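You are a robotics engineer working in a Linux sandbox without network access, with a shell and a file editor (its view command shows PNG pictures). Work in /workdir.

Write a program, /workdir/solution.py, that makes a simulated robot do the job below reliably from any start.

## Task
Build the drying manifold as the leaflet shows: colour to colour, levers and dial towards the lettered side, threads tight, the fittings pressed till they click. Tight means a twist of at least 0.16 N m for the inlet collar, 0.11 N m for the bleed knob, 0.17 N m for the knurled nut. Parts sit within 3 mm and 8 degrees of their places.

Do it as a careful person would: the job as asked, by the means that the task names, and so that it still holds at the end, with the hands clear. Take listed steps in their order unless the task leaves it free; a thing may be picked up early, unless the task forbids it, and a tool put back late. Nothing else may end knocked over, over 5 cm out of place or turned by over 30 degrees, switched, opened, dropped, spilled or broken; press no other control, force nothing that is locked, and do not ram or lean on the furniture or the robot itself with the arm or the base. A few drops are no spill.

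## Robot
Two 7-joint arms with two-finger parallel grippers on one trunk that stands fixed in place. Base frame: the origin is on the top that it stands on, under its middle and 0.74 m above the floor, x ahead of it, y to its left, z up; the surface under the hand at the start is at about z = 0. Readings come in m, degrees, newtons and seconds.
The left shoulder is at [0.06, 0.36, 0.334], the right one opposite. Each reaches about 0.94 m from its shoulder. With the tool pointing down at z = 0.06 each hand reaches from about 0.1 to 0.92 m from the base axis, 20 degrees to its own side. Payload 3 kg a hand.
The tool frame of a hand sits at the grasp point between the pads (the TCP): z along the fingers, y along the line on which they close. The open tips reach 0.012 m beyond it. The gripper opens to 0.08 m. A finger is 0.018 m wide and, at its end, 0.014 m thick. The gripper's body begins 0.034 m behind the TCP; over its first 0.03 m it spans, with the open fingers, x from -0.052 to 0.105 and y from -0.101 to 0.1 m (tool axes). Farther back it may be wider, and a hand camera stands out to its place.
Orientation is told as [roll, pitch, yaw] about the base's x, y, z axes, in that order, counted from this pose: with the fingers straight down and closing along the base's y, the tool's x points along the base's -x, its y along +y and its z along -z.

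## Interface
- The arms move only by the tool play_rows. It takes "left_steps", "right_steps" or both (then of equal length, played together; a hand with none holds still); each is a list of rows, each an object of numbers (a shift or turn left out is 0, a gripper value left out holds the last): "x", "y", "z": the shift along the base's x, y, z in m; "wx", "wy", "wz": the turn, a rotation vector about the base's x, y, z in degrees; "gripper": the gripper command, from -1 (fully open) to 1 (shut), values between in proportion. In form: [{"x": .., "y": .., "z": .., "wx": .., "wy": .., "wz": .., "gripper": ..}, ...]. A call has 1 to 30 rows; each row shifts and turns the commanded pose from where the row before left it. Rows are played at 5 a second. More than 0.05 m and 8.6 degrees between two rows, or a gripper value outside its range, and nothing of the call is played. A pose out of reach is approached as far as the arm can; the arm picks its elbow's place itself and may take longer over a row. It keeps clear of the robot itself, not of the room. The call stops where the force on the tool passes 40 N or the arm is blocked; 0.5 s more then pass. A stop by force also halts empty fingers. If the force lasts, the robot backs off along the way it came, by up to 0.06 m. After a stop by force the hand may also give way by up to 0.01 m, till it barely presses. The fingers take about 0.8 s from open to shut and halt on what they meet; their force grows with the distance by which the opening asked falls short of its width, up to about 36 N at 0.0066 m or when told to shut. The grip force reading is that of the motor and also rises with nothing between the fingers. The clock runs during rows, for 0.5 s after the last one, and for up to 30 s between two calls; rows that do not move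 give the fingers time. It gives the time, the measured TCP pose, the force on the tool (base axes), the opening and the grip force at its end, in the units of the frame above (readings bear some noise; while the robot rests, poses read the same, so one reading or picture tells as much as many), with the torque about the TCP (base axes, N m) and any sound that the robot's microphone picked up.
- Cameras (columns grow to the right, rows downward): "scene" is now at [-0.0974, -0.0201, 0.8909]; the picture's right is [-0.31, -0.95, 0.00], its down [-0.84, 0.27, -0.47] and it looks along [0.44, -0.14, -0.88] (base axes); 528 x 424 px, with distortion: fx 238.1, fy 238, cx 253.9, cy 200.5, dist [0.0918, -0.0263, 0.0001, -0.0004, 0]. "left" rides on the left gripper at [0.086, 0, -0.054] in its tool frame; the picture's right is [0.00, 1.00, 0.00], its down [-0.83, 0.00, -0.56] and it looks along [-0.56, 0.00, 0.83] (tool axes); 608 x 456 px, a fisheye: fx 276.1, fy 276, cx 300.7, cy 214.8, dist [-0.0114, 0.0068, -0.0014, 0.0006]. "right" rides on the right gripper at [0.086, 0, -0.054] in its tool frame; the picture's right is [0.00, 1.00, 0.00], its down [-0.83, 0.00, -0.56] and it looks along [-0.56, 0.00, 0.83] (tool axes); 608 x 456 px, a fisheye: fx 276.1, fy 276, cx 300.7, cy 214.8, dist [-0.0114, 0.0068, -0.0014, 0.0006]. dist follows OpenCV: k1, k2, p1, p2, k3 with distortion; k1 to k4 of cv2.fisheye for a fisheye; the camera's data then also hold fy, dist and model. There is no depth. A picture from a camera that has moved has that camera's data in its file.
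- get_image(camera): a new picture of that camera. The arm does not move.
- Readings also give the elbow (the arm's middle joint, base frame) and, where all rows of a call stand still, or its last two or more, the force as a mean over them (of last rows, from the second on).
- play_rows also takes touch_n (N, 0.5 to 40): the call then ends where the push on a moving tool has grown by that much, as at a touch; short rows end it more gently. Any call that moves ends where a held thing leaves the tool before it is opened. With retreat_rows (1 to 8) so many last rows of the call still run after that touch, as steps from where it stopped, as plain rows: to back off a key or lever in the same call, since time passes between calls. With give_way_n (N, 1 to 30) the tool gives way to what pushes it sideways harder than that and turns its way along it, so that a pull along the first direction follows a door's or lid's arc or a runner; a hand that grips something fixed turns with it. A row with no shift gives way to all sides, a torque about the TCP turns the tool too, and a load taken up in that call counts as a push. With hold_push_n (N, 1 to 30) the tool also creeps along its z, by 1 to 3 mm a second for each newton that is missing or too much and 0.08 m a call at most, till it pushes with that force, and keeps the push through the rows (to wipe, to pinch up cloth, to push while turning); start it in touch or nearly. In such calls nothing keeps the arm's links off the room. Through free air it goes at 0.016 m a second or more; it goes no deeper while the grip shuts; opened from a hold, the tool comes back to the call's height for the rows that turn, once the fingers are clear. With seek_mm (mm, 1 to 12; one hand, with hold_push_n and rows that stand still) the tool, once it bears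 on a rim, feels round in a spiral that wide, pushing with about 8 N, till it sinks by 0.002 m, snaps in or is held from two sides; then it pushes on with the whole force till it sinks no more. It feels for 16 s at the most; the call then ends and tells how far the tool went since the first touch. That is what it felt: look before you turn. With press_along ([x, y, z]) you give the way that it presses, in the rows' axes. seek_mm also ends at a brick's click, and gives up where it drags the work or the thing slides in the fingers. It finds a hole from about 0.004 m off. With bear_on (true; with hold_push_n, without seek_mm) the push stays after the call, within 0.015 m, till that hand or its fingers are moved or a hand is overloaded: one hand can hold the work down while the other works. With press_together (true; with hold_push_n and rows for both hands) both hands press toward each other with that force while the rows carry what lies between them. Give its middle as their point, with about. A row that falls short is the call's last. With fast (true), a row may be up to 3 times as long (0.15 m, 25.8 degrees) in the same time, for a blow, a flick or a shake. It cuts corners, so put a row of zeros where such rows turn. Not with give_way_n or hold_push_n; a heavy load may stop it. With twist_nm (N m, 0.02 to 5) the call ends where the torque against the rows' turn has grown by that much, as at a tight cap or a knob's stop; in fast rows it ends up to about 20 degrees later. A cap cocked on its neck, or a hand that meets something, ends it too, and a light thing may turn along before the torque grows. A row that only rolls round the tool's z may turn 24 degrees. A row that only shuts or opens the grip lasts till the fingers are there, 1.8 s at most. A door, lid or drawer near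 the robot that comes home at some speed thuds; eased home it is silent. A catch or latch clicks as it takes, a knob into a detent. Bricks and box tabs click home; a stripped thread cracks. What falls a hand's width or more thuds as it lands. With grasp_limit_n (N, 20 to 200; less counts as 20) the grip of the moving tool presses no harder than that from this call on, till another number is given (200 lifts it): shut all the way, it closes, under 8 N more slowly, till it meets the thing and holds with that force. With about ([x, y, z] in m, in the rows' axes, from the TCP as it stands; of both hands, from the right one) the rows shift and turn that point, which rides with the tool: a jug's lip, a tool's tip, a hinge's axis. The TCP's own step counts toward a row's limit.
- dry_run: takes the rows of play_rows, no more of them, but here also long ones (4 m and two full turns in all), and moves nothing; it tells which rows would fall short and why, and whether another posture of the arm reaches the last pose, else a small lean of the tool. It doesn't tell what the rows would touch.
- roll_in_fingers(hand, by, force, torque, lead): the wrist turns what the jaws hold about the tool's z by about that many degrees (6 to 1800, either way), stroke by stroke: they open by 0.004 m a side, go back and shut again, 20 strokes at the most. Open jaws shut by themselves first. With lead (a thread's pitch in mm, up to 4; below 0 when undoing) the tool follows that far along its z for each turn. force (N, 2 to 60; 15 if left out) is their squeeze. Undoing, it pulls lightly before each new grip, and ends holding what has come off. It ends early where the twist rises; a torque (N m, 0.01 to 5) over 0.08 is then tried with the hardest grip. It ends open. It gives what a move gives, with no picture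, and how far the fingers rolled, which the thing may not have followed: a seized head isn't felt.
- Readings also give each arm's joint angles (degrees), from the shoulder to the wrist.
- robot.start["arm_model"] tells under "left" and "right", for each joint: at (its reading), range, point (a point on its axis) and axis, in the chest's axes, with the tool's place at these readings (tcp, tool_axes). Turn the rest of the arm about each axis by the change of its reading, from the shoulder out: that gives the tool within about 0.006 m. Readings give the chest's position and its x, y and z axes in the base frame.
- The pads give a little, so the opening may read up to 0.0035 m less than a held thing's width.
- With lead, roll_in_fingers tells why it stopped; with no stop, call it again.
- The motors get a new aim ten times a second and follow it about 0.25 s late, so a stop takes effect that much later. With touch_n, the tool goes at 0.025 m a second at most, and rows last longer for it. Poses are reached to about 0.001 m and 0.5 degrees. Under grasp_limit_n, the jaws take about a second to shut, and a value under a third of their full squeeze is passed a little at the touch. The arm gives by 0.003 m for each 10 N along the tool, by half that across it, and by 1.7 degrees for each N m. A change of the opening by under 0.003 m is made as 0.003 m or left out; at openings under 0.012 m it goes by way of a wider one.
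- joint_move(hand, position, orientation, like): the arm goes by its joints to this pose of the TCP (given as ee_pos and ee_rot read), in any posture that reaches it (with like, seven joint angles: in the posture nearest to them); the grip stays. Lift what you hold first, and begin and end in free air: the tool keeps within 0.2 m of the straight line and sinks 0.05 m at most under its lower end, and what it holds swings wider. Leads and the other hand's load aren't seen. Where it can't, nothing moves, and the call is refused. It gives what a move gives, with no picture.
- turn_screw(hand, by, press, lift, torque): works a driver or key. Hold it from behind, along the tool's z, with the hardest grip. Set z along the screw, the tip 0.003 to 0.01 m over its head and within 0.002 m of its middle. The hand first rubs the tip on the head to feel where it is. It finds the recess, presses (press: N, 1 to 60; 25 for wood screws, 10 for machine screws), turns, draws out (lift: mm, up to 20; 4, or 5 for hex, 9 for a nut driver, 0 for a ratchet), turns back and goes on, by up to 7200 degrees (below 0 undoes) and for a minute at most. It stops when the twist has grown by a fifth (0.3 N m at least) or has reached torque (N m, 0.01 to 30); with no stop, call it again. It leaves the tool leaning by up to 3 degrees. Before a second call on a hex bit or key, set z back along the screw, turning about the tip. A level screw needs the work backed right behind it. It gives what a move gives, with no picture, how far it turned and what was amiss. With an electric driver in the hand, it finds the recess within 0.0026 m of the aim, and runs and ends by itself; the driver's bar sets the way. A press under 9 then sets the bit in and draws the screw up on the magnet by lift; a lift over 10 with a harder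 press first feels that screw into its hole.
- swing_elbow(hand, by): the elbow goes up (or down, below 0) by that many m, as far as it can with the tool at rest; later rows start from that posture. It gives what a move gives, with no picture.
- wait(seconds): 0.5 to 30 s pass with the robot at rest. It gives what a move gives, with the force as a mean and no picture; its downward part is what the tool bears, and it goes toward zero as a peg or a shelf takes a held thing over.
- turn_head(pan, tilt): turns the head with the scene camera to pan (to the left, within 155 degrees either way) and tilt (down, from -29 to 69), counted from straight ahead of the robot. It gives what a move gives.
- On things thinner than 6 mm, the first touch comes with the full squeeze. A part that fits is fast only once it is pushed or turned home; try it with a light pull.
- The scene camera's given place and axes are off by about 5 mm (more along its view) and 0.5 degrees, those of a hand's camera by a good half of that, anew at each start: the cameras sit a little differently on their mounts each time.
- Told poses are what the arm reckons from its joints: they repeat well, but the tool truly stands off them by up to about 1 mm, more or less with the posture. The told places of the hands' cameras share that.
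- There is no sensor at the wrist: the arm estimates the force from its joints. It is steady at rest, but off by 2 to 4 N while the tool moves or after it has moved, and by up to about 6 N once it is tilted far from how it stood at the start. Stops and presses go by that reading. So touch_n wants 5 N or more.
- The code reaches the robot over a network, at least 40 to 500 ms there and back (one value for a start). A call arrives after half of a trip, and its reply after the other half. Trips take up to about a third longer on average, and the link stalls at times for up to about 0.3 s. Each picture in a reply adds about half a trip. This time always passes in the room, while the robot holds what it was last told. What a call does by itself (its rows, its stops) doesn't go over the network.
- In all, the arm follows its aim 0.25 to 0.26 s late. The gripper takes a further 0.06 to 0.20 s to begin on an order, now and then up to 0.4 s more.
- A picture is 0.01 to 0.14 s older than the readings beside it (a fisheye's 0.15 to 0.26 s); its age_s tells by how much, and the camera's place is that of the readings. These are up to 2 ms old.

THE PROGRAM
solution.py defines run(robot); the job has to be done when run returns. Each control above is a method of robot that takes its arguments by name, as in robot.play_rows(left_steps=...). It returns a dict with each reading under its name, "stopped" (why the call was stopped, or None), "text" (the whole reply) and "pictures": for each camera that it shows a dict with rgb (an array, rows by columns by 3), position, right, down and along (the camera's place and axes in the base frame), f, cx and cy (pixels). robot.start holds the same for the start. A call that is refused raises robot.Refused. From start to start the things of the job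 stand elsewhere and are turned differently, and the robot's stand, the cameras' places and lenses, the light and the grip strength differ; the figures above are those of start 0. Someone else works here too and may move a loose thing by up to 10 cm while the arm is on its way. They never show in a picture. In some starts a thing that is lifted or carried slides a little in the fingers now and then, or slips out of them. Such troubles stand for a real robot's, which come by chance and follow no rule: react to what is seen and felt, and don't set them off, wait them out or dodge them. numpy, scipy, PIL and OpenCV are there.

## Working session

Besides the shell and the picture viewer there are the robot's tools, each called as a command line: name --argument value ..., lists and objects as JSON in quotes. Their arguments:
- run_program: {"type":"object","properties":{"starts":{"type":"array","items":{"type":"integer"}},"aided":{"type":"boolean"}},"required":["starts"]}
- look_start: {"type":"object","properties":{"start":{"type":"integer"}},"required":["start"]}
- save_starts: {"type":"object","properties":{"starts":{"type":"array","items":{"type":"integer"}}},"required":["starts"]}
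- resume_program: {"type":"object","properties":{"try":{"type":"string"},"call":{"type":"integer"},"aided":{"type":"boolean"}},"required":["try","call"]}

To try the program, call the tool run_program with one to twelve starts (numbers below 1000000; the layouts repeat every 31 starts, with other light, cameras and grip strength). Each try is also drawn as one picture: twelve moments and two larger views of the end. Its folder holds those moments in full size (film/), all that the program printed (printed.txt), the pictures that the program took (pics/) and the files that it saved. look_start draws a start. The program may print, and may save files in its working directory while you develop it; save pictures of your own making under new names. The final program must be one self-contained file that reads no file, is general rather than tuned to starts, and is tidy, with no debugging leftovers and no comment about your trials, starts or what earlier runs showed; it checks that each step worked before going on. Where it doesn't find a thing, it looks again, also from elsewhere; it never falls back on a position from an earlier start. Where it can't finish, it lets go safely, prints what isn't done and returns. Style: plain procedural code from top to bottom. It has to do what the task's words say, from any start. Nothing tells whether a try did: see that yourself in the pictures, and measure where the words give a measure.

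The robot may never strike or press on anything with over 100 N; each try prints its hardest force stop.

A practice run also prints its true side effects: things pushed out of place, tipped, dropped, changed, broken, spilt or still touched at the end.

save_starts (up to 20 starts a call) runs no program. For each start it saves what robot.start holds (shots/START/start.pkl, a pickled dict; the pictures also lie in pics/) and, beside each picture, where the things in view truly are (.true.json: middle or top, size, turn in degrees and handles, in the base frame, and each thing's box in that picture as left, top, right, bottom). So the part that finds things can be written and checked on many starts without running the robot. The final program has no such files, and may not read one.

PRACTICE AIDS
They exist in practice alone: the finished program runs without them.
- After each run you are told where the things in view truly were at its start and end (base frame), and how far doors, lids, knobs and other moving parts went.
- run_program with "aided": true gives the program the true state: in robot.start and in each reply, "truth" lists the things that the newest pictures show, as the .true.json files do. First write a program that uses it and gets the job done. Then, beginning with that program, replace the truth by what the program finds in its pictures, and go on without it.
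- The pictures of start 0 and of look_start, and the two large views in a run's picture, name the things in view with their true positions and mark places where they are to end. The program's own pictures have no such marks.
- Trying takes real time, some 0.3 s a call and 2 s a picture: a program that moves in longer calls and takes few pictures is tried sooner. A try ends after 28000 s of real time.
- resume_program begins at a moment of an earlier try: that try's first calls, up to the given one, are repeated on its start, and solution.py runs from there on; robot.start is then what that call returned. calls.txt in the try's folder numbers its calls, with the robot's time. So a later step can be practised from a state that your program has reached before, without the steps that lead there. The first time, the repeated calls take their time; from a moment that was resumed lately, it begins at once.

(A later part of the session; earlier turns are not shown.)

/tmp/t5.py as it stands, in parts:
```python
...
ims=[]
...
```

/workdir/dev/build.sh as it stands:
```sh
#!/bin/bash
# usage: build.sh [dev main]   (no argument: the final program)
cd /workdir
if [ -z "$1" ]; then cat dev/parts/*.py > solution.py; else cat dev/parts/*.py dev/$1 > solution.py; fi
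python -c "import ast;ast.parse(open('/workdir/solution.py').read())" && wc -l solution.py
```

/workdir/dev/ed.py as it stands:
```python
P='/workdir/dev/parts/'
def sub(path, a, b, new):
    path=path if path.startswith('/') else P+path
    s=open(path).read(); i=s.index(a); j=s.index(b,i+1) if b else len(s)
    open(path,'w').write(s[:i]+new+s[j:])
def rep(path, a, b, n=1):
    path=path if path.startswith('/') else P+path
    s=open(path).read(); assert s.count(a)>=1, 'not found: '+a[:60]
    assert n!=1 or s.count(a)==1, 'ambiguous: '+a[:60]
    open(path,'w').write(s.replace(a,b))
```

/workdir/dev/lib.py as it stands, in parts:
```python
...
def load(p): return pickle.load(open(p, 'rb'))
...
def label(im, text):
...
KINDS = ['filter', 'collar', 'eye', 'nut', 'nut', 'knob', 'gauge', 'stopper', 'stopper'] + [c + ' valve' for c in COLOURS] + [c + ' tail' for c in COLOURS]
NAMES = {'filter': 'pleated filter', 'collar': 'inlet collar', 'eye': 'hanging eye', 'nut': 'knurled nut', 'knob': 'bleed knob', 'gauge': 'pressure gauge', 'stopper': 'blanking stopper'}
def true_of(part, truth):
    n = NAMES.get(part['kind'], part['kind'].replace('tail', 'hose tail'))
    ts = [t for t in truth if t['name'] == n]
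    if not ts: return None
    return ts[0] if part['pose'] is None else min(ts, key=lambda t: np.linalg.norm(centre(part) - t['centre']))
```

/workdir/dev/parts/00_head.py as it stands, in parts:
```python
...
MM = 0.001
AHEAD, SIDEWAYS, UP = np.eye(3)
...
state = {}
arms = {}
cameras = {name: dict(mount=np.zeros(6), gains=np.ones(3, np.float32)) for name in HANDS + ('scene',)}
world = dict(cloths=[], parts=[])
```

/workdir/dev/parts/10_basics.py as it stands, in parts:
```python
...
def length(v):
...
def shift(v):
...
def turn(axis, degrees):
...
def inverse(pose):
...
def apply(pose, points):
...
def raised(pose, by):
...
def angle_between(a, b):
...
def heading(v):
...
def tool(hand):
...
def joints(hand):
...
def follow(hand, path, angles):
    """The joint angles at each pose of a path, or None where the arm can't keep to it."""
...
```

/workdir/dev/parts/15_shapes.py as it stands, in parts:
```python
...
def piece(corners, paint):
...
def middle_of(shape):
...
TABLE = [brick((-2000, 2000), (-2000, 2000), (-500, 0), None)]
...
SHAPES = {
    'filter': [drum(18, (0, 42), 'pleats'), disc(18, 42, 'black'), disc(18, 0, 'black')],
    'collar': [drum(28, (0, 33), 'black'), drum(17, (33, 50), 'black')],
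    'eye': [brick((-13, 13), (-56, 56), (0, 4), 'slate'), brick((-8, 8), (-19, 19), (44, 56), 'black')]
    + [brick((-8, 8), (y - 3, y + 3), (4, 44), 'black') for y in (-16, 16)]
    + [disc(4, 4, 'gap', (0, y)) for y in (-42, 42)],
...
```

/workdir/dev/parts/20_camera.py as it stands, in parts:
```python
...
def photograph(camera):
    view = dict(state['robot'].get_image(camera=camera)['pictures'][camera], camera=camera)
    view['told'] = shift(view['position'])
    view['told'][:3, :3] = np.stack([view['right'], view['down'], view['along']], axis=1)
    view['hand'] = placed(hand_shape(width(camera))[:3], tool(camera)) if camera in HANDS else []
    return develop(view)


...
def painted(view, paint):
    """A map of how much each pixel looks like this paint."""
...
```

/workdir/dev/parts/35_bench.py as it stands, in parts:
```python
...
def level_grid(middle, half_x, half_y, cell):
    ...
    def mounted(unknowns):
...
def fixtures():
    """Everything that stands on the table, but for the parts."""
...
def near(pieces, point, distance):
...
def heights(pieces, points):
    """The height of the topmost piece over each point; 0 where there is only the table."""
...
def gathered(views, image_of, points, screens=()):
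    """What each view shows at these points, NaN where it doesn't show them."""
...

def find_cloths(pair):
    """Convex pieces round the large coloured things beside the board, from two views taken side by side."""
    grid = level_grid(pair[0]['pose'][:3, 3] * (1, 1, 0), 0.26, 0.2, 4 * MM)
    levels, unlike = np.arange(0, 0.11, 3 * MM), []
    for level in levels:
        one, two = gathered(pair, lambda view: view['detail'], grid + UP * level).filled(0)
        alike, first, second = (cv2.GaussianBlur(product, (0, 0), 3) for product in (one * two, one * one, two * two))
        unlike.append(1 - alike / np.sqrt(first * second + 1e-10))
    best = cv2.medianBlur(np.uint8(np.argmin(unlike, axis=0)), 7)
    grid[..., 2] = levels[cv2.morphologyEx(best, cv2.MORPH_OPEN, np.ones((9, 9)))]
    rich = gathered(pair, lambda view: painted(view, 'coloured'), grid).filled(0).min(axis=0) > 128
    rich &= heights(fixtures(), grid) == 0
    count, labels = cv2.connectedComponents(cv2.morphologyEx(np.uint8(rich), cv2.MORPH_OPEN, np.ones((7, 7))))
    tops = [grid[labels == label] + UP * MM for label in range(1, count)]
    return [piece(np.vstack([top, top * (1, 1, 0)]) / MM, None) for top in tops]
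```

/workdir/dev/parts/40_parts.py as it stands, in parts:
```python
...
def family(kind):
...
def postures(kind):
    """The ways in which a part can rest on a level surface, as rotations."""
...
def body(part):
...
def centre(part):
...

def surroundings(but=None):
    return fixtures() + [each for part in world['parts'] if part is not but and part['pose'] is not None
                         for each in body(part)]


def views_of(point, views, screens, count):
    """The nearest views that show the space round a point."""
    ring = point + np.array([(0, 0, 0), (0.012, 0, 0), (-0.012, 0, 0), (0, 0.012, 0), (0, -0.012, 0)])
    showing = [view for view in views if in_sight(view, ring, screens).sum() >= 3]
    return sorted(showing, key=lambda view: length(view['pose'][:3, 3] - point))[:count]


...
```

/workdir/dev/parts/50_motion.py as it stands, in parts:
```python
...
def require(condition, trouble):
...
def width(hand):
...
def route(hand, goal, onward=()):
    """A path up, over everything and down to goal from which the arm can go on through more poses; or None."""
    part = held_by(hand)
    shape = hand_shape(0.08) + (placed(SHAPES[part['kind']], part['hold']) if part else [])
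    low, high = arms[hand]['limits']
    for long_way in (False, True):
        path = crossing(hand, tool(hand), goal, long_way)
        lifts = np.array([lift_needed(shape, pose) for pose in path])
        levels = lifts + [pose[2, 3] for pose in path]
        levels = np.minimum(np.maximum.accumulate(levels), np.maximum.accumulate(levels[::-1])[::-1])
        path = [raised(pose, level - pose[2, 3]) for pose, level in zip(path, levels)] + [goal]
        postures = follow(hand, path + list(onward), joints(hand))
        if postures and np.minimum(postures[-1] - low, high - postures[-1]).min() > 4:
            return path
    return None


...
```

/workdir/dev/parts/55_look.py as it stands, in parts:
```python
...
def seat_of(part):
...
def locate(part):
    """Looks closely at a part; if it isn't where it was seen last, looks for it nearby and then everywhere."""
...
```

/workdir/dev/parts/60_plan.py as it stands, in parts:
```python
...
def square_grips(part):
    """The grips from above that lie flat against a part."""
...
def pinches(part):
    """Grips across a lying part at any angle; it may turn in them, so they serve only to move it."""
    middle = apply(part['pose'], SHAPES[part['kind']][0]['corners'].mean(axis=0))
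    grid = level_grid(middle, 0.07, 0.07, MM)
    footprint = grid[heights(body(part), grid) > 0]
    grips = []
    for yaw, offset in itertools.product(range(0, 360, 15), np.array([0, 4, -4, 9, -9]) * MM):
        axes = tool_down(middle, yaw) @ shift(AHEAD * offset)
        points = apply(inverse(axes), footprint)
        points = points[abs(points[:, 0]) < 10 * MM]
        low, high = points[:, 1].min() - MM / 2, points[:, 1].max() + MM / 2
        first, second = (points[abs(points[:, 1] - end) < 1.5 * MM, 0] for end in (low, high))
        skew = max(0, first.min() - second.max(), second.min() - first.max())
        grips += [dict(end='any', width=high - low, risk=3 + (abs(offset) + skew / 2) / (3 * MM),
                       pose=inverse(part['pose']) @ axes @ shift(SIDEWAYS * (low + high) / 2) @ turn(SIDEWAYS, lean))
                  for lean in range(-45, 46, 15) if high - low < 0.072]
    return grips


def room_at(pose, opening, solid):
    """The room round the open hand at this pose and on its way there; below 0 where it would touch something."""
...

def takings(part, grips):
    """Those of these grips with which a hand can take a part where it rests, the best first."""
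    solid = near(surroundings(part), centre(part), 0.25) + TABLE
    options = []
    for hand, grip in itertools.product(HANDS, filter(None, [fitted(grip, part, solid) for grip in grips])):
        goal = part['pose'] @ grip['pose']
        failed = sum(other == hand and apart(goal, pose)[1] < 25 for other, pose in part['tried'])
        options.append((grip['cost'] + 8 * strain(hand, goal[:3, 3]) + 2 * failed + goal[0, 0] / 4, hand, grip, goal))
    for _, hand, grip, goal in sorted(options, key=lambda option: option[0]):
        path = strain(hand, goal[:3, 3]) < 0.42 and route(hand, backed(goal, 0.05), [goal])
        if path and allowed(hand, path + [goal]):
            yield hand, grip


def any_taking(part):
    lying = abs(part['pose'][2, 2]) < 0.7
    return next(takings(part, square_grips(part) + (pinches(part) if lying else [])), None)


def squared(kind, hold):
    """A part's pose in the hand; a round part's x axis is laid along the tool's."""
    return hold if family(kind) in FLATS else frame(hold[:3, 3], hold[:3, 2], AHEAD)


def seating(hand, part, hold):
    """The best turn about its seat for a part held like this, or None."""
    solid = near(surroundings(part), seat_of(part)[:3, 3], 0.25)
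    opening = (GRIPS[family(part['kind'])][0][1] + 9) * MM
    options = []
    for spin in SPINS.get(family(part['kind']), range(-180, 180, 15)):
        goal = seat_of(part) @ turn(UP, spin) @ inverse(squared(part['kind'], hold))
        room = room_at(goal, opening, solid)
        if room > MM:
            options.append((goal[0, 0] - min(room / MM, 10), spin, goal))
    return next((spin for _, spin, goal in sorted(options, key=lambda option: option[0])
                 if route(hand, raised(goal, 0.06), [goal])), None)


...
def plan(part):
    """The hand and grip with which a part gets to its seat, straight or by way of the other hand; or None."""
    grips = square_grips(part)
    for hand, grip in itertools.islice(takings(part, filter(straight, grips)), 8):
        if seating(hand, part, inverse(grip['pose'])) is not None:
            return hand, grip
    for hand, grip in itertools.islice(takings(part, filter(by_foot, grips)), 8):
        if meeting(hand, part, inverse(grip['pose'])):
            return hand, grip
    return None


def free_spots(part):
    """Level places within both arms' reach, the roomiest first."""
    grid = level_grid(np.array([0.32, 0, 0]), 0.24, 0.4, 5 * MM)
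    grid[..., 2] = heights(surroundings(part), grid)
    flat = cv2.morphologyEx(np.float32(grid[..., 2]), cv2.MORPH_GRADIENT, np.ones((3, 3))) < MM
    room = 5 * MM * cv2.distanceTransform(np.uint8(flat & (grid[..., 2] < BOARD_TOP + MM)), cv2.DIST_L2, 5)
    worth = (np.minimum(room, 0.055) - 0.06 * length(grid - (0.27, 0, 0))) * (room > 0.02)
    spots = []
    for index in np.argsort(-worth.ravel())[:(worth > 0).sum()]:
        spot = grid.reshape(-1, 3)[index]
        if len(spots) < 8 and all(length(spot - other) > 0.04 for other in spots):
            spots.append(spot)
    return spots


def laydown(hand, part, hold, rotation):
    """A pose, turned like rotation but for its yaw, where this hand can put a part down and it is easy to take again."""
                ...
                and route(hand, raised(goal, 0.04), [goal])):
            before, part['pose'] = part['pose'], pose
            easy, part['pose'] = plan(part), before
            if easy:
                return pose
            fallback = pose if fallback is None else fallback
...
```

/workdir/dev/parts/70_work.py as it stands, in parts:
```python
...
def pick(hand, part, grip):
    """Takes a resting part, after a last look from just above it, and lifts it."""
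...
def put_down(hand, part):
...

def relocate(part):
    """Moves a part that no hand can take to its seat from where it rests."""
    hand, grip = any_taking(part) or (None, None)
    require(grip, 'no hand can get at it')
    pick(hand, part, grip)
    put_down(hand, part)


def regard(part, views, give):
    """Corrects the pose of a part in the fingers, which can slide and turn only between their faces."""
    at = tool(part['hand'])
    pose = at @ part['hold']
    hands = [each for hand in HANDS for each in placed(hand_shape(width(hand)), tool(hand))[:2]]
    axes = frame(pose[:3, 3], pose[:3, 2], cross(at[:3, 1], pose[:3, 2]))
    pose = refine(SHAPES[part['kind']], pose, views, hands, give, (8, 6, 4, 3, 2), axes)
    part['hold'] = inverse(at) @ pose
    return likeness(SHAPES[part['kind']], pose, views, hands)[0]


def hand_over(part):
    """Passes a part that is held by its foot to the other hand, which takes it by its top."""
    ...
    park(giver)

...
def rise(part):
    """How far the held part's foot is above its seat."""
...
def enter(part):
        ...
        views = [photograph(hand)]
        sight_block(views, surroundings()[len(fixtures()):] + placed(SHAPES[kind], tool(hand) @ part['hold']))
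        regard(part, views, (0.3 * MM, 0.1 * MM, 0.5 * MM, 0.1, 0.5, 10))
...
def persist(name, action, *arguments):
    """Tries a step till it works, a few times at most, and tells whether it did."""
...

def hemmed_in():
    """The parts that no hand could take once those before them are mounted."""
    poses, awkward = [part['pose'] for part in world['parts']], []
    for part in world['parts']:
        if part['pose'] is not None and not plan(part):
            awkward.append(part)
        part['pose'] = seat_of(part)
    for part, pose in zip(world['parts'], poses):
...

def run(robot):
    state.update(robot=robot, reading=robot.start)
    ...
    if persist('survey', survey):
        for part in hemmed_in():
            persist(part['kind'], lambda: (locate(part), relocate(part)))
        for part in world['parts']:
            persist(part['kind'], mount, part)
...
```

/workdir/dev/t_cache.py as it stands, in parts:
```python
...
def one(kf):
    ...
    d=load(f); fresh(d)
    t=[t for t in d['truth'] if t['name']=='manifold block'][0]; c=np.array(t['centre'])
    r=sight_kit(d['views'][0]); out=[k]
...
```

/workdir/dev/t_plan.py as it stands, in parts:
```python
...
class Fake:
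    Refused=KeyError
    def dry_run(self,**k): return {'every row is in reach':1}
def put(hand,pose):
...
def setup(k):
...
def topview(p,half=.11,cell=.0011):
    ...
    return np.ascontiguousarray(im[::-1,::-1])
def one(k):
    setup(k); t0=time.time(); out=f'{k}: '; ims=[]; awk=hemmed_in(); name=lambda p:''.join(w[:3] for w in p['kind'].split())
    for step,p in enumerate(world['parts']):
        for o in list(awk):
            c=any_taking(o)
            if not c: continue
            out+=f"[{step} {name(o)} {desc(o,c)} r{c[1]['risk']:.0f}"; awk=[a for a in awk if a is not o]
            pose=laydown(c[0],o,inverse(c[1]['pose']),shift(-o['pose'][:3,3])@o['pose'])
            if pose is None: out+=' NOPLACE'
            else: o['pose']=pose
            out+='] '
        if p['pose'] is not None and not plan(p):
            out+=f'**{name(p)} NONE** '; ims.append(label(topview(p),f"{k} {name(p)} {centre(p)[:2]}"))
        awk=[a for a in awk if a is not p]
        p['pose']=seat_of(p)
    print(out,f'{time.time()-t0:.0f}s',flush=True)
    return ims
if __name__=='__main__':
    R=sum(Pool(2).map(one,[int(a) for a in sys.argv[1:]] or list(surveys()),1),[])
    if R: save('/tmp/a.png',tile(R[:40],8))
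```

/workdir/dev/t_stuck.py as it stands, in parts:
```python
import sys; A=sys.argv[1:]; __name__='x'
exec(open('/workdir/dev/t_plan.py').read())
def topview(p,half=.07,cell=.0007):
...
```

View /tmp/a.png

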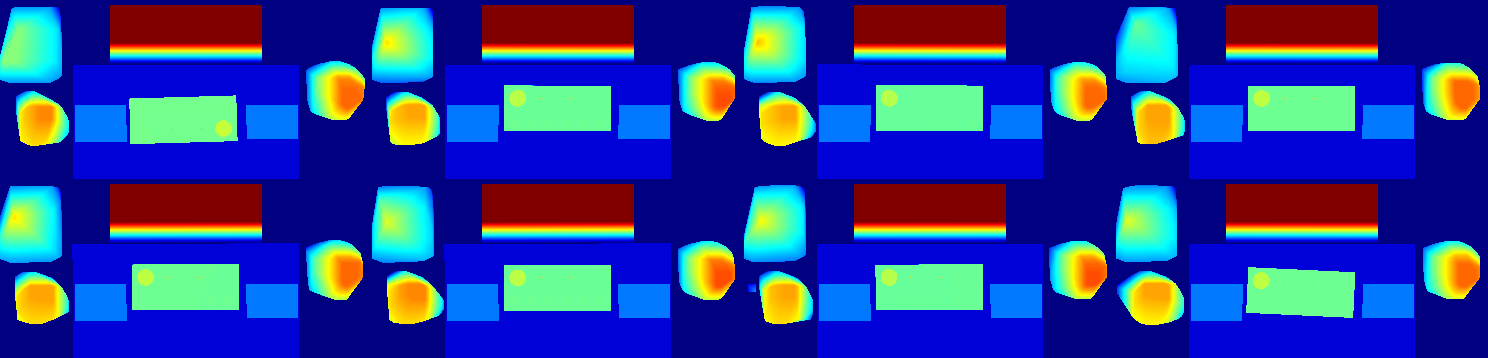

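```bash
cd /workdir; export OMP_NUM_THREADS=1 OPENBLAS_NUM_THREADS=1; python - <<'E'
exec(open('dev/ed.py').read())
sub('35_bench.py','def find_cloths',None,'''def find_cloths(pair):
    """Convex pieces round the large coloured things beside the board, from two views taken side by side."""
    grid = level_grid(pair[0]['pose'][:3, 3] * (1, 1, 0), 0.26, 0.2, 4 * MM)
    levels, unlike = np.arange(0, 0.11, 3 * MM), []
    for level in levels:
        one, two = gathered(pair, lambda view: view['detail'], grid + UP * level).filled(0)
        alike, first, second = (cv2.GaussianBlur(product, (0, 0), 3) for product in (one * two, one * one, two * two))
        unlike.append(1 - alike / np.sqrt(first * second + 1e-10))
    grid[..., 2] = levels[cv2.medianBlur(np.uint8(np.argmin(unlike, axis=0)), 7)]
    colour = gathered(pair, lambda view: painted(view, 'coloured'), grid)
    rich = (colour.filled(0).min(axis=0) > 128) & (heights(fixtures(), grid) == 0)
    count, labels = cv2.connectedComponents(cv2.morphologyEx(np.uint8(rich), cv2.MORPH_OPEN, np.ones((9, 9))))
    grid[..., 2] *= cv2.erode(np.uint8(~colour.mask.any(axis=0)), np.ones((11, 11)))
    tops = [grid[labels == label] + UP * MM for label in range(1, count)]
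    return [piece(np.vstack([top, top * (1, 1, 0)]) / MM, None) for top in tops]
''')
rep('50_motion.py',"""    low, high = arms[hand]['limits']
    for long_way""","    for long_way")
rep('50_motion.py',"""        postures = follow(hand, path + list(onward), joints(hand))
        if postures and np.minimum(postures[-1] - low, high - postures[-1]).min() > 4:
""","""        if follow(hand, path + list(onward), joints(hand)):
""")
rep('60_plan.py',"np.array([0, 4, -4, 9, -9]) * MM","np.array([0, 4, -4, 9, -9, 16, -16, 24, -24]) * MM")
rep('60_plan.py',"""        low, high = points""","""        if len(points) < 80:
            continue
        low, high = points""")
rep('60_plan.py',"risk=3 + (abs(offset) + skew / 2) / (3 * MM)","risk=3 + (abs(offset) + skew) / (5 * MM)")
rep('60_plan.py',"def takings(part, grips):","def takings(part, grips, solid):")
rep('60_plan.py',"""    solid = near(surroundings(part), centre(part), 0.25) + TABLE
    options = []
    for hand, grip""","""    solid = near(solid, centre(part), 0.25) + TABLE
    options = []
    for hand, grip""")
sub('60_plan.py','def any_taking','def squared','''def any_taking(part, solid):
    """The best hand and grip with which to move a part at all, or None."""
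    lying = abs(part['pose'][2, 2]) < 0.7
    return next(takings(part, square_grips(part) + (pinches(part) if lying else []), solid), None)


def in_the_way(part):
    """The loose parts that keep the hands from this one."""
    loose = [other for other in world['parts'] if other is not part and other['pose'] is not None and not other['mounted']]
    for count in range(1, 5):
        nearest = sorted(loose, key=lambda other: length(centre(other) - centre(part)) - 2 * centre(other)[2])[:count]
        taking = any_taking(part, surroundings(part, *nearest))
        if taking:
            goal = part['pose'] @ taking[1]['pose']
            return [other for other in nearest if room_at(goal, taking[1]['opening'], body(other)) < 3 * MM]
    return []


''')
rep('60_plan.py',"filter(straight, grips))","filter(straight, grips), surroundings(part))")
rep('60_plan.py',"filter(by_foot, grips))","filter(by_foot, grips), surroundings(part))")
rep('60_plan.py',"if route(hand, raised(goal, 0.06), [goal])), None)","if route(hand, raised(goal, 0.06), [goal @ turn(UP, by) for by in (0, 30, -30)])), None)")
sub('40_parts.py','def surroundings','def views_of','''def surroundings(*but):
    return fixtures() + [each for part in world['parts'] if part['pose'] is not None
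                         and not any(part is other for other in but) for each in body(part)]


''')
rep('60_plan.py','''def free_spots''','''def in_its_turn(part, pose, question):
    """The answer to a question about a part at this pose, once the parts before it are mounted."""
    poses = [other['pose'] for other in world['parts']]
    for other in itertools.takewhile(lambda other: other is not part, world['parts']):
        other['pose'] = seat_of(other)
    part['pose'] = pose
    answer = question(part)
    for other, before in zip(world['parts'], poses):
        other['pose'] = before
    return answer


def easy_to_take(part):
    taking = any_taking(part, surroundings(part))
    return taking is not None and taking[1]['cost'] < 7


def free_spots''')
rep('60_plan.py',"""            before, part['pose'] = part['pose'], pose
            easy, part['pose'] = plan(part), before
            if easy:
""","""            chosen = in_its_turn(part, pose, plan)
            if chosen and chosen[1]['cost'] < 2:
""")
rep('60_plan.py',"grid = level_grid(np.array([0.32, 0, 0]), 0.24, 0.4, 5 * MM)","grid = level_grid(np.array([0.3, 0, 0]), 0.24, 0.3, 5 * MM)")
rep('60_plan.py',"(np.minimum(room, 0.055) - 0.06 * length(grid - (0.27, 0, 0)))","(np.minimum(room, 0.045) - 0.15 * length(grid - (0.22, 0, 0)) + 0.05)")
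rep('60_plan.py',"len(spots) < 8","len(spots) < 12")
sub('/workdir/dev/t_plan.py','def one(k)','if __name__','''def one(k):
    setup(k); t0=time.time(); out=[f'{k}:']; ims=[]; name=lambda p:''.join(w[:3] for w in p['kind'].split())
    def reloc(o,deep=True):
        c=any_taking(o,surroundings(o))
        if not c and deep:
            for b in in_the_way(o): out.append('b'); reloc(b,False)
            c=any_taking(o,surroundings(o))
        if not c: out.append(f'**{name(o)} STUCK**'); ims.append(label(topview(o),f"{k} {name(o)} {centre(o)[:2]}")); return
        out.append(f"[{name(o)} {c[0][0]}{c[1]['end'][0]}{c[1]['cost']:.0f}]")
        pose=laydown(c[0],o,inverse(c[1]['pose']),shift(-o['pose'][:3,3])@o['pose'])
        if pose is None: out.append('NOPLACE')
        else: o['pose']=pose
    for p in world['parts']:
        if p['pose'] is not None and not in_its_turn(p,p['pose'],easy_to_take): reloc(p)
    out.append('|')
    for p in world['parts']:
        if p['pose'] is not None and not plan(p):
            reloc(p)
            if not plan(p): out.append(f'**{name(p)} NONE**')
        p.update(pose=seat_of(p),mounted=True)
    print(*out,f'{time.time()-t0:.0f}s',flush=True)
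    return ims
''')
E
python /tmp/t5.py; timeout 560 python dev/t_plan.py
```

```text
17 [79, 40, 79]
19 [79, 43, 85]
20 [79, 40, 79]
22 [79, 46, 82]
25 [79, 40, 79]
27 [82, 43, 85]
28 [79, 46, 91]
29 [79, 43, 85]
1: [sto la9] [greval la4] b [yeltai ra6] [redtai ra11] | [sto ra3] [sto rt0] [redval ra3] [blutai la5] 43s
0: [sto la9] **greval STUCK** | [nut lt0] [kno rt1] [gau ra6] [sto rf1] [redval ra3] [yelval la3] **greval STUCK** **greval NONE** [redtai rt4] [blutai ra4] [yeltai rt2] [gretai rt0] 57s
2: [redtai ra8] | [gau ra3] [sto lt0] [bluval la3] [blutai ra3] [yeltai ra4] [gretai rt1] 40s
3: **sto STUCK** [gretai ra7] | [kno rt1] [gau ra3] **sto STUCK** **sto NONE** [redval ra4] [yelval la3] [greval rt4] [blutai ra5] 48s
4: [bluval ra4] | [nut lt1] [kno rt1] [sto la7] [redval la3] [greval la4] [redtai ra5] [yeltai rt0] [gretai rt2] 44s
5: [sto rf2] [redtai ra4] | [kno rt1] [gau rf3] [sto la5] [redval la4] [bluval la6] [blutai rt0] [yeltai ra4] 47s
7: b **greval STUCK** **kno STUCK** [gau ra6] [sto ra3] [redtai ra7] | b **greval STUCK** **kno STUCK** **kno NONE** [redval ra5] [yelval la3] [greval la6] [gretai ra3] 38s
6: **sto STUCK** **yeltai STUCK** [gretai ra7] | [nut rt2] [nut rt4] [gau rf0] **sto STUCK** **sto NONE** [bluval rf0] [yelval lf0] [greval lt5] [blutai rt1] **yeltai STUCK** **yeltai NONE** 71s
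9: | [yelval ra4] [redtai ra4] [blutai rt4] [yeltai ra6] [gretai ra3] 30s
8: b [col lt0] [bluval la6] | [kno rt1] [sto la3] [sto la3] [redval ra3] [redtai rt3] [yeltai rt0] [gretai ra6] 42s
10: b [redtai ra6] [gau ra5] [greval ra9] | [sto lt4] [sto lt3] [bluval la5] [yeltai ra6] [gretai rf1] 39s
11: [sto ra10] | [fil lt3] [gau ra5] [sto la6] [yelval la4] [greval la4] [yeltai ra7] 40s
12: [redtai ra10] | [kno rt1] [gau rf1] [sto ra3] [redval ra4] [greval lt2] [blutai ra6] [yeltai ra3] [gretai rt4] 34s
13: [redtai ra5] [yeltai rf1] | [nut rt2] [sto la6] [blutai ra5] [gretai ra5] 37s
14: b [col lt0] [sto la8] [greval la7] | [sto ra3] [blutai rt2] [gretai rt1] 30s
17: b [col lt0] b **bluval STUCK** **sto STUCK** **bluval STUCK** **greval STUCK** [redtai ra8] [blutai rt0] [yeltai ra5] | [eye lt2] b **bluval STUCK** **sto STUCK** **sto NONE** [redval la3] **bluval STUCK** **bluval NONE** [yelval la3] **greval STUCK** **greval NONE** [gretai rt1] 59s
19: [greval la8] b [yeltai rt2] b **gretai STUCK** **redtai STUCK** b **redtai STUCK** **gretai STUCK** | [sto la3] [bluval la3] b **gretai STUCK** **redtai STUCK** **redtai NONE** **gretai STUCK** **gretai NONE** 54s
20: [sto la6] b [kno rt0] b **blutai STUCK** **gretai STUCK** | [col lt1] [gau ra4] [redval ra5] [bluval la5] [yelval la3] [greval lt3] [redtai ra5] [blutai ra7] [yeltai ra3] [gretai ra7] 39s
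22: | [eye rt4] [redval ra3] [yelval la3] [greval rt4] [redtai rt1] [blutai ra5] [gretai rt1] 31s
25: [sto ra3] [greval la12] | [eye rf2] [sto ra4] [bluval la4] [blutai ra4] [yeltai rf0] [gretai rt1] 30s
27: [sto la7] [redtai ra7] [yeltai ra5] | [eye rf4] [kno ra6] [gau rf2] [sto ra5] [yelval la3] [gretai rt1] 34s
28: | [fil ra6] [nut rt3] [gau ra4] [yelval la6] [redtai rt2] [blutai rt1] [gretai rf1] 40s
29: [sto ra3] **bluval STUCK** [redtai ra9] | [kno rt1] [gau ra4] [sto rt0] **bluval STUCK** **bluval NONE** [greval rt7] [gretai rt1] 42s
```

View /tmp/a.png

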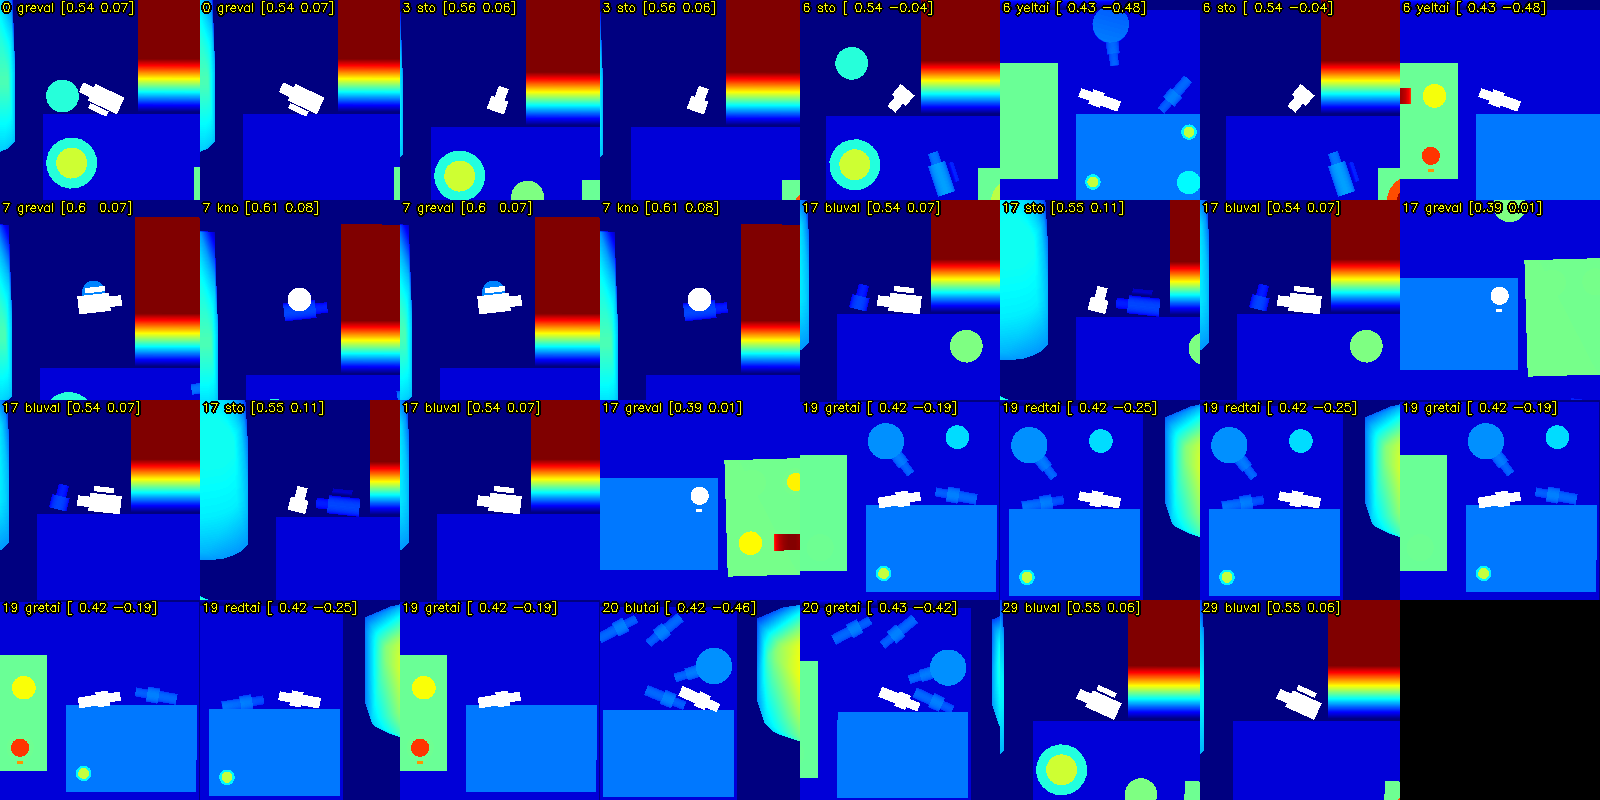

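```bash
cd /workdir; export OMP_NUM_THREADS=1 OPENBLAS_NUM_THREADS=1; head -5 runs/013_start17/calls.txt; tail -2 runs/013_start17/calls.txt; ls runs/013_start17; python - <<'E'
exec(open('dev/ed.py').read())
sub('70_work.py','def relocate','def regard','''def relocate(part):
    """Moves a part into the open."""
    locate(part)
    if not any_taking(part, surroundings(part)):
        for other in in_the_way(part):
            locate(other)
            shift_aside(other)
    shift_aside(part)


def shift_aside(part):
    taking = any_taking(part, surroundings(part))
    require(taking, 'no hand can get at it')
    pick(taking[0], part, taking[1])
    put_down(taking[0], part)


''')
rep('70_work.py',"""        for part in hemmed_in():
            persist(part['kind'], lambda: (locate(part), relocate(part)))
""","""        for part in world['parts']:
            if part['pose'] is not None and not in_its_turn(part, part['pose'], easy_to_take):
                persist(part['kind'], relocate, part)
""")
sub('70_work.py','def hemmed_in','def run(','')
E
cat > dev/main.py <<'E'


# ======== development wrapper
import pickle, time, os, sys
exec(open('/workdir/dev/config.py').read())
np.set_printoptions(suppress=True, linewidth=200, precision=1)
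LOG = open('log.txt', 'w', buffering=1); T0 = time.time(); D = dict(n=0, pics=0, truth=[], part=None)
NAMES = {'filter': 'pleated filter', 'collar': 'inlet collar', 'eye': 'hanging eye', 'nut': 'knurled nut', 'knob': 'bleed knob', 'gauge': 'pressure gauge', 'stopper': 'blanking stopper'}
def log(*a): print(*a, file=LOG)
_print = print
def print(*a, **k):
    _print(*a, **k)
    if 'file' not in k: log('!!', *a)
class Proxy:
    def __init__(s, r): s.r = r; s.start = r.start; s.Refused = r.Refused
    def __getattr__(s, name):
        def call(**k):
            r = getattr(s.r, name)(**k); D['n'] += 1
            if name == 'get_image': D['truth'] = r.get('truth', []); D['pics'] += 1
            special = {a: b for a, b in k.items() if a not in ('left_steps', 'right_steps', 'touch_n', 'camera')}
            if name == 'dry_run':
                if 'every row is in reach' not in r: log('   dry_run:', r['text'][:150].replace('\n', ' '))
            elif r.get('stopped') or special or r.get('heard'):
                h = k.get('hand') or ('left' if 'left_steps' in k else 'right')
                extra = {a: b for a, b in r.items() if not a.startswith(('left_', 'right_', 'chest', 'head')) and a not in ('t', 'text', 'pictures', 'truth') and b is not None}
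                log(f"   #{D['n']} {name} {h[0]} {special or ''} {extra} p{np.array(r[h + '_ee_pos']) * 1000} f{r[h + '_ft_force']} w{r[h + '_width'] * 1000:.1f}")
            return r
        return call
def versus(part):
    n = NAMES.get(part['kind'], part['kind'].replace('tail', 'hose tail'))
    pose = tool(part['hand']) @ part['hold'] if part['hand'] else part['pose']
    ts = [t for t in D['truth'] if t['name'] == n]
    if pose is None: return f'nopose true {[t["centre"] for t in ts]}'
    c = apply(pose, middle_of(SHAPES[part['kind']])); out = f"at {c * 1000} tilt {angle_between(pose[:3, 2], UP):.0f}"
    if not ts: return out
    t = min(ts, key=lambda t: length(c - t['centre']))
    out += f" err {(c - t['centre']) * 1000} true tilt {t['tilt']}"
    if family(part['kind']) in FLATS and t['tilt'] < 20: out += f" yaw {heading(pose[:3, 0]):.0f} true {(t['yaw'] + 90) % 360 - 180}"
    return out
def wrap(name, before=None, after=None):
    f = globals()[name]
    def g(*a, **k):
        if before: before(*a)
        r = f(*a, **k)
        if after: after(r, *a)
        return r
    globals()[name] = g
def checkpoint(tag, part):
    i = [p is part for p in world['parts']].index(True)
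    log(f"== {tag} {i} {part['kind']} call {D['n']} t {state['reading']['t']:.0f} real {time.time() - T0:.0f}")
    pickle.dump(dict(world=world, cameras=cameras, arms=arms, n=D['n'], i=i, tag=tag), open(f"ck_{D['n']}.pkl", 'wb'))
wrap('mount', lambda p: checkpoint('mount', p))
wrap('relocate', lambda p: checkpoint('relocate', p))
wrap('confirm', None, lambda r, p, v: log(f" confirm pic{D['pics']} n{len(v)} {p.get('score', 0):.2f}", versus(p)))
wrap('pick', lambda h, p, g: log(f" pick {p['kind']} {h} {g['end']} w{g['width'] * 1000:.0f} o{g['opening'] * 1000:.0f} cost {g['cost']:.1f} lean {angle_between((p['pose'] @ g['pose'])[:3, 2], -UP):.0f}"),
     lambda r, h, p, g: log(f"  picked pic{D['pics']} w{width(h) * 1000:.1f}"))
wrap('regard', lambda p, v, g: log('  regard before', versus(p)), lambda r, p, v, g: log(f"  regard after pic{D['pics']} {r:.2f}", versus(p)))
wrap('hand_over', None, lambda r, p: log(f"  handed w{width(p['hand']) * 1000:.1f}"))
wrap('enter', None, lambda r, p: log(f"  entered rise {rise(p) * 1000:.1f}"))
wrap('release', lambda h, p: log(f"  release rise {rise(p) * 1000:.1f}"))
wrap('sight_block', None, lambda r, v, s: log('  block', world['block'][:2, 3] * 1000, f"{heading(world['block'][:3, 0]):.1f}", [(t['centre'], t['yaw']) for t in D['truth'] if t['name'] == 'manifold block']))
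exec(open('/workdir/dev/hooks.py').read())
_run = run
def run(robot):
    robot = Proxy(robot)
    try:
        if RESUME:
            ck = pickle.load(open(RESUME, 'rb')); world.update(ck['world']); cameras.update(ck['cameras']); arms.update(ck['arms'])
            state.update(robot=robot, reading=robot.wait(seconds=0.5)); D['n'] = ck['n'] + 1
            resumed(ck)
        else:
            _run(robot)
    finally:
        log(f"== end call {D['n']} t {state['reading']['t']:.0f} real {time.time() - T0:.0f}")
E
echo "RESUME=None" > dev/config.py
cat > dev/hooks.py <<'E'
def resumed(ck):
    for part in world['parts'][ck['i']:]:
        persist(part['kind'], mount, part)
E
dev/build.sh main.py
```

```text
1 1.1 s play_rows
2 6.2 s play_rows
3 7.5 s play_rows
4 10.6 s play_rows
5 11.0 s get_image
54 104.0 s get_image
55 109.3 s play_rows
calls.txt
film
film.png
pics
printed.txt
solution.py
survey.pkl
1547 solution.py
```

run_program --starts '[9,13,22]' --aided true

```text
start 9: the program ran to its end; ended at 3226 s after 1452 calls; force stops 0; side effects: none; picture: runs/014_start9/film.png
truly, at the start (base frame, m): manifold block middle [0.405, -0.18, 0.04], turned -90.0 degrees; pleated filter middle [0.478, 0.025, 0.03], turned -90.0 degrees; hanging eye middle [0.27, -0.16, 0.037], turned 58.0 degrees; inlet collar middle [0.473, 0.105, 0.034], turned -90.0 degrees; knurled nut middle [0.223, -0.257, 0.019], turned -29.0 degrees; knurled nut middle [0.141, -0.196, 0.01], turned -178.0 degrees; bleed knob middle [0.484, -0.457, 0.022], turned -163.0 degrees; pressure gauge middle [0.393, -0.422, 0.045], turned -90.0 degrees; blanking stopper middle [0.214, 0.067, 0.019], turned 35.0 degrees; blanking stopper middle [0.393, 0.058, 0.026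], turned -90.0 degrees; red valve middle [0.277, -0.08, 0.017], turned -24.0 degrees; blue valve middle [0.389, 0.11, 0.036], turned -90.0 degrees; yellow valve middle [0.229, 0.154, 0.008], turned 92.0 degrees; green valve middle [0.506, -0.123, 0.017], turned 86.0 degrees; red hose tail middle [0.445, -0.437, 0.017], turned -174.0 degrees; blue hose tail middle [0.441, -0.369, 0.017], turned -149.0 degrees
truly, at the end (base frame, m): manifold block middle [0.403, -0.17, 0.04], turned -90.0 degrees; hanging eye middle [0.431, -0.162, 0.077], turned 92.0 degrees; inlet collar middle [0.431, -0.057, 0.074], turned -84.0 degrees; knurled nut middle [0.431, -0.203, 0.064], turned -137.0 degrees; knurled nut middle [0.431, -0.119, 0.064], turned 106.0 degrees; bleed knob middle [0.432, -0.295, 0.05], turned -156.0 degrees; pressure gauge middle [0.432, -0.247, 0.069], turned -88.0 degrees; blanking stopper middle [0.365, -0.146, 0.05], turned -99.0 degrees; blanking stopper middle [0.365, -0.242, 0.05], turned -46.0 degrees; red valve middle [0.361, -0.05, 0.06], turned -90.0 degrees; blue valve middle [0.361, -0.098, 0.061], turned -85.0 degrees; yellow valve middle [0.362, -0.194, 0.06], turned -87.0 degrees; green valve middle [0.235, 0.001, 0.017], turned 92.0 degrees; red hose tail middle [0.365, -0.051, 0.094], turned -102.0 degrees; blue hose tail middle [0.367, -0.098, 0.094], turned -80.0 degrees; yellow hose tail middle [0.366, -0.195, 0.094], turned -79.0 degrees
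yellow valve: the fingers met something
green valve: no hand can get at it
green valve: no hand can get at it
green valve: no hand can get at it
green valve: no hand can get at it
yellow tail: no hand can get at it
Not done: ['green valve']

start 13: the program crashed; ended at 6371 s after 6248 calls; force stops 1, the hardest at 53 N; side effects: none; picture: runs/014_start13/film.png
truly, at the start (base frame, m): manifold block middle [0.405, -0.28, 0.04], turned -90.0 degrees; pleated filter middle [0.57, -0.005, 0.021], turned 4.0 degrees; hanging eye middle [0.258, -0.28, 0.037], turned -90.0 degrees; inlet collar middle [0.473, 0.005, 0.034], turned -90.0 degrees; knurled nut middle [0.202, -0.497, 0.019], turned -175.0 degrees; knurled nut middle [0.251, -0.405, 0.019], turned -75.0 degrees; bleed knob middle [0.338, -0.574, 0.026], turned -90.0 degrees; pressure gauge middle [0.393, -0.522, 0.045], turned -90.0 degrees; blanking stopper middle [0.296, -0.039, 0.019], turned -55.0 degrees; blanking stopper middle [0.494, -0.058, 0.019], turned 176.0 degrees; red valve middle [0.268, -0.09, 0.017], turned 69.0 degrees; blue valve middle [0.389, 0.01, 0.036], turned -90.0 degrees; yellow valve middle [0.221, 0.006, 0.017], turned 105.0 degrees; green valve middle [0.542, 0.028, 0.008], turned -1.0 degrees; red hose tail middle [0.428, -0.493, 0.017], turned -169.0 degrees; blue hose tail middle [0.439, -0.572, 0.017], turned -89.0 degrees
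truly, at the end (base frame, m): manifold block middle [0.393, -0.284, 0.04], turned -90.0 degrees; hanging eye middle [0.421, -0.277, 0.077], turned 91.0 degrees; inlet collar middle [0.422, -0.172, 0.074], turned -92.0 degrees; knurled nut middle [0.42, -0.318, 0.064], turned -28.0 degrees; knurled nut middle [0.421, -0.234, 0.064], turned -174.0 degrees; bleed knob middle [0.42, -0.41, 0.05], turned -91.0 degrees; pressure gauge middle [0.14, 0.002, 0.033], turned -91.0 degrees; blanking stopper middle [0.14, -0.064, 0.01], turned 170.0 degrees; blanking stopper middle [0.355, -0.259, 0.05], turned -148.0 degrees; red valve middle [0.352, -0.163, 0.06], turned -92.0 degrees; blue valve middle [0.352, -0.211, 0.06], turned -88.0 degrees; yellow valve middle [0.235, -0.011, 0.033], turned 167.0 degrees; green valve middle [0.239, -0.054, 0.017], turned -8.0 degrees; red hose tail middle [0.357, -0.164, 0.094], turned -103.0 degrees; blue hose tail middle [0.174, 0.086, 0.009], turned -63.0 degrees; yellow hose tail middle [0.238, 0.084, 0.009], turned -30.0 degrees
e: no hand can get at it
green valve: no hand can get at it
green valve: no hand can get at it
green valve: no hand can get at it
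blue tail: stopped on the way
blue tail: stopped on the way
blue tail: out of reach
blue tail: out of reach
blue tail: out of reach
blue tail: out of reach
blue tail: out of reach
blue tail: out of reach
yellow tail: out of reach
yellow tail: out of reach
yellow tail: out of reach
yellow tail: out of reach
yellow tail: out of reach
yellow tail: out of reach
yellow tail: out of reach
yellow tail: out of reach
Traceback (most recent call last):
  File "solution.py", line 1545, in run
    _run(robot)
    ~~~~^^^^^^^
  File "solution.py", line 1471, in run
    persist(part['kind'], mount, part)
    ~~~~~~~^^^^^^^^^^^^^^^^^^^^^^^^^^^
  File "solution.py", line 1439, in persist
    action(*arguments)
    ~~~~~~^^^^^^^^^^^^
  File "solution.py", line 1517, in g
    r = f(*a, **k)
  File "solution.py", line 1401, in mount
    locate(part)
    ~~~~~~^^^^^^
  File "solution.py", line 1016, in locate
    confirm(part, look_at(centre(part)))
    ~~~~~~~^^^^^^^^^^^^^^^^^^^^^^^^^^^^^
  File "solution.py", line 1517, in g
    r = f(*a, **k)
  File "solution.py", line 998, in confirm
    known = settle(SHAPES[part['kind']], part['pose'], views, screens)
  File "solution.py", line 713, in settle
    pose = refine(shape, pose, views, screens, (5 * MM, 5 * MM, 1e-6, 1e-3, 1e-3, 10), (6, 4))
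  File "solution.py", line 482, in refine
    drift = drift + solve(lambda step: np.concatenate(
                    ~~~~~^^^^^^^^^^^^^^^^^^^^^^^^^^^^^
  File "solution.py", line 418, in solve
    first = residual(np.zeros(len(give)))
  File "solution.py", line 482, in <lambda>
    drift = drift + solve(lambda step: np.concatenate(
                                       ~~~~~~~~~~~~~~^
ValueError: need at least one array to concatenate

start 22: the program ran to its end; ended at 5796 s after 7555 calls; force stops 0; side effects: none; picture: runs/014_start22/film.png
truly, at the start (base frame, m): manifold block middle [0.405, -0.18, 0.04], turned -90.0 degrees; pleated filter middle [0.478, 0.025, 0.03], turned -90.0 degrees; hanging eye middle [0.192, -0.456, 0.037], turned -86.0 degrees; inlet collar middle [0.473, 0.105, 0.034], turned -90.0 degrees; knurled nut middle [0.179, -0.261, 0.01], turned -15.0 degrees; knurled nut middle [0.218, -0.332, 0.019], turned -92.0 degrees; bleed knob middle [0.502, -0.33, 0.022], turned -15.0 degrees; pressure gauge middle [0.393, -0.422, 0.045], turned -90.0 degrees; blanking stopper middle [0.215, 0.052, 0.019], turned 158.0 degrees; blanking stopper middle [0.565, 0.113, 0.01], turned 0.0 degrees; red valve middle [0.291, 0.038, 0.017], turned -170.0 degrees; blue valve middle [0.389, 0.11, 0.036], turned -90.0 degrees; yellow valve middle [0.276, -0.1, 0.017], turned -152.0 degrees; green valve middle [0.389, 0.006, 0.036], turned -90.0 degrees; red hose tail middle [0.473, -0.411, 0.017], turned -147.0 degrees; blue hose tail middle [0.342, -0.508, 0.008], turned -95.0 degrees
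truly, at the end (base frame, m): 
eye: no hand can get at it
nut: stopped on the way
nut: stopped on the way
nut: stopped on the way
nut: no hand can get at it
nut: no hand can get at it
Not done: ['nut']
```

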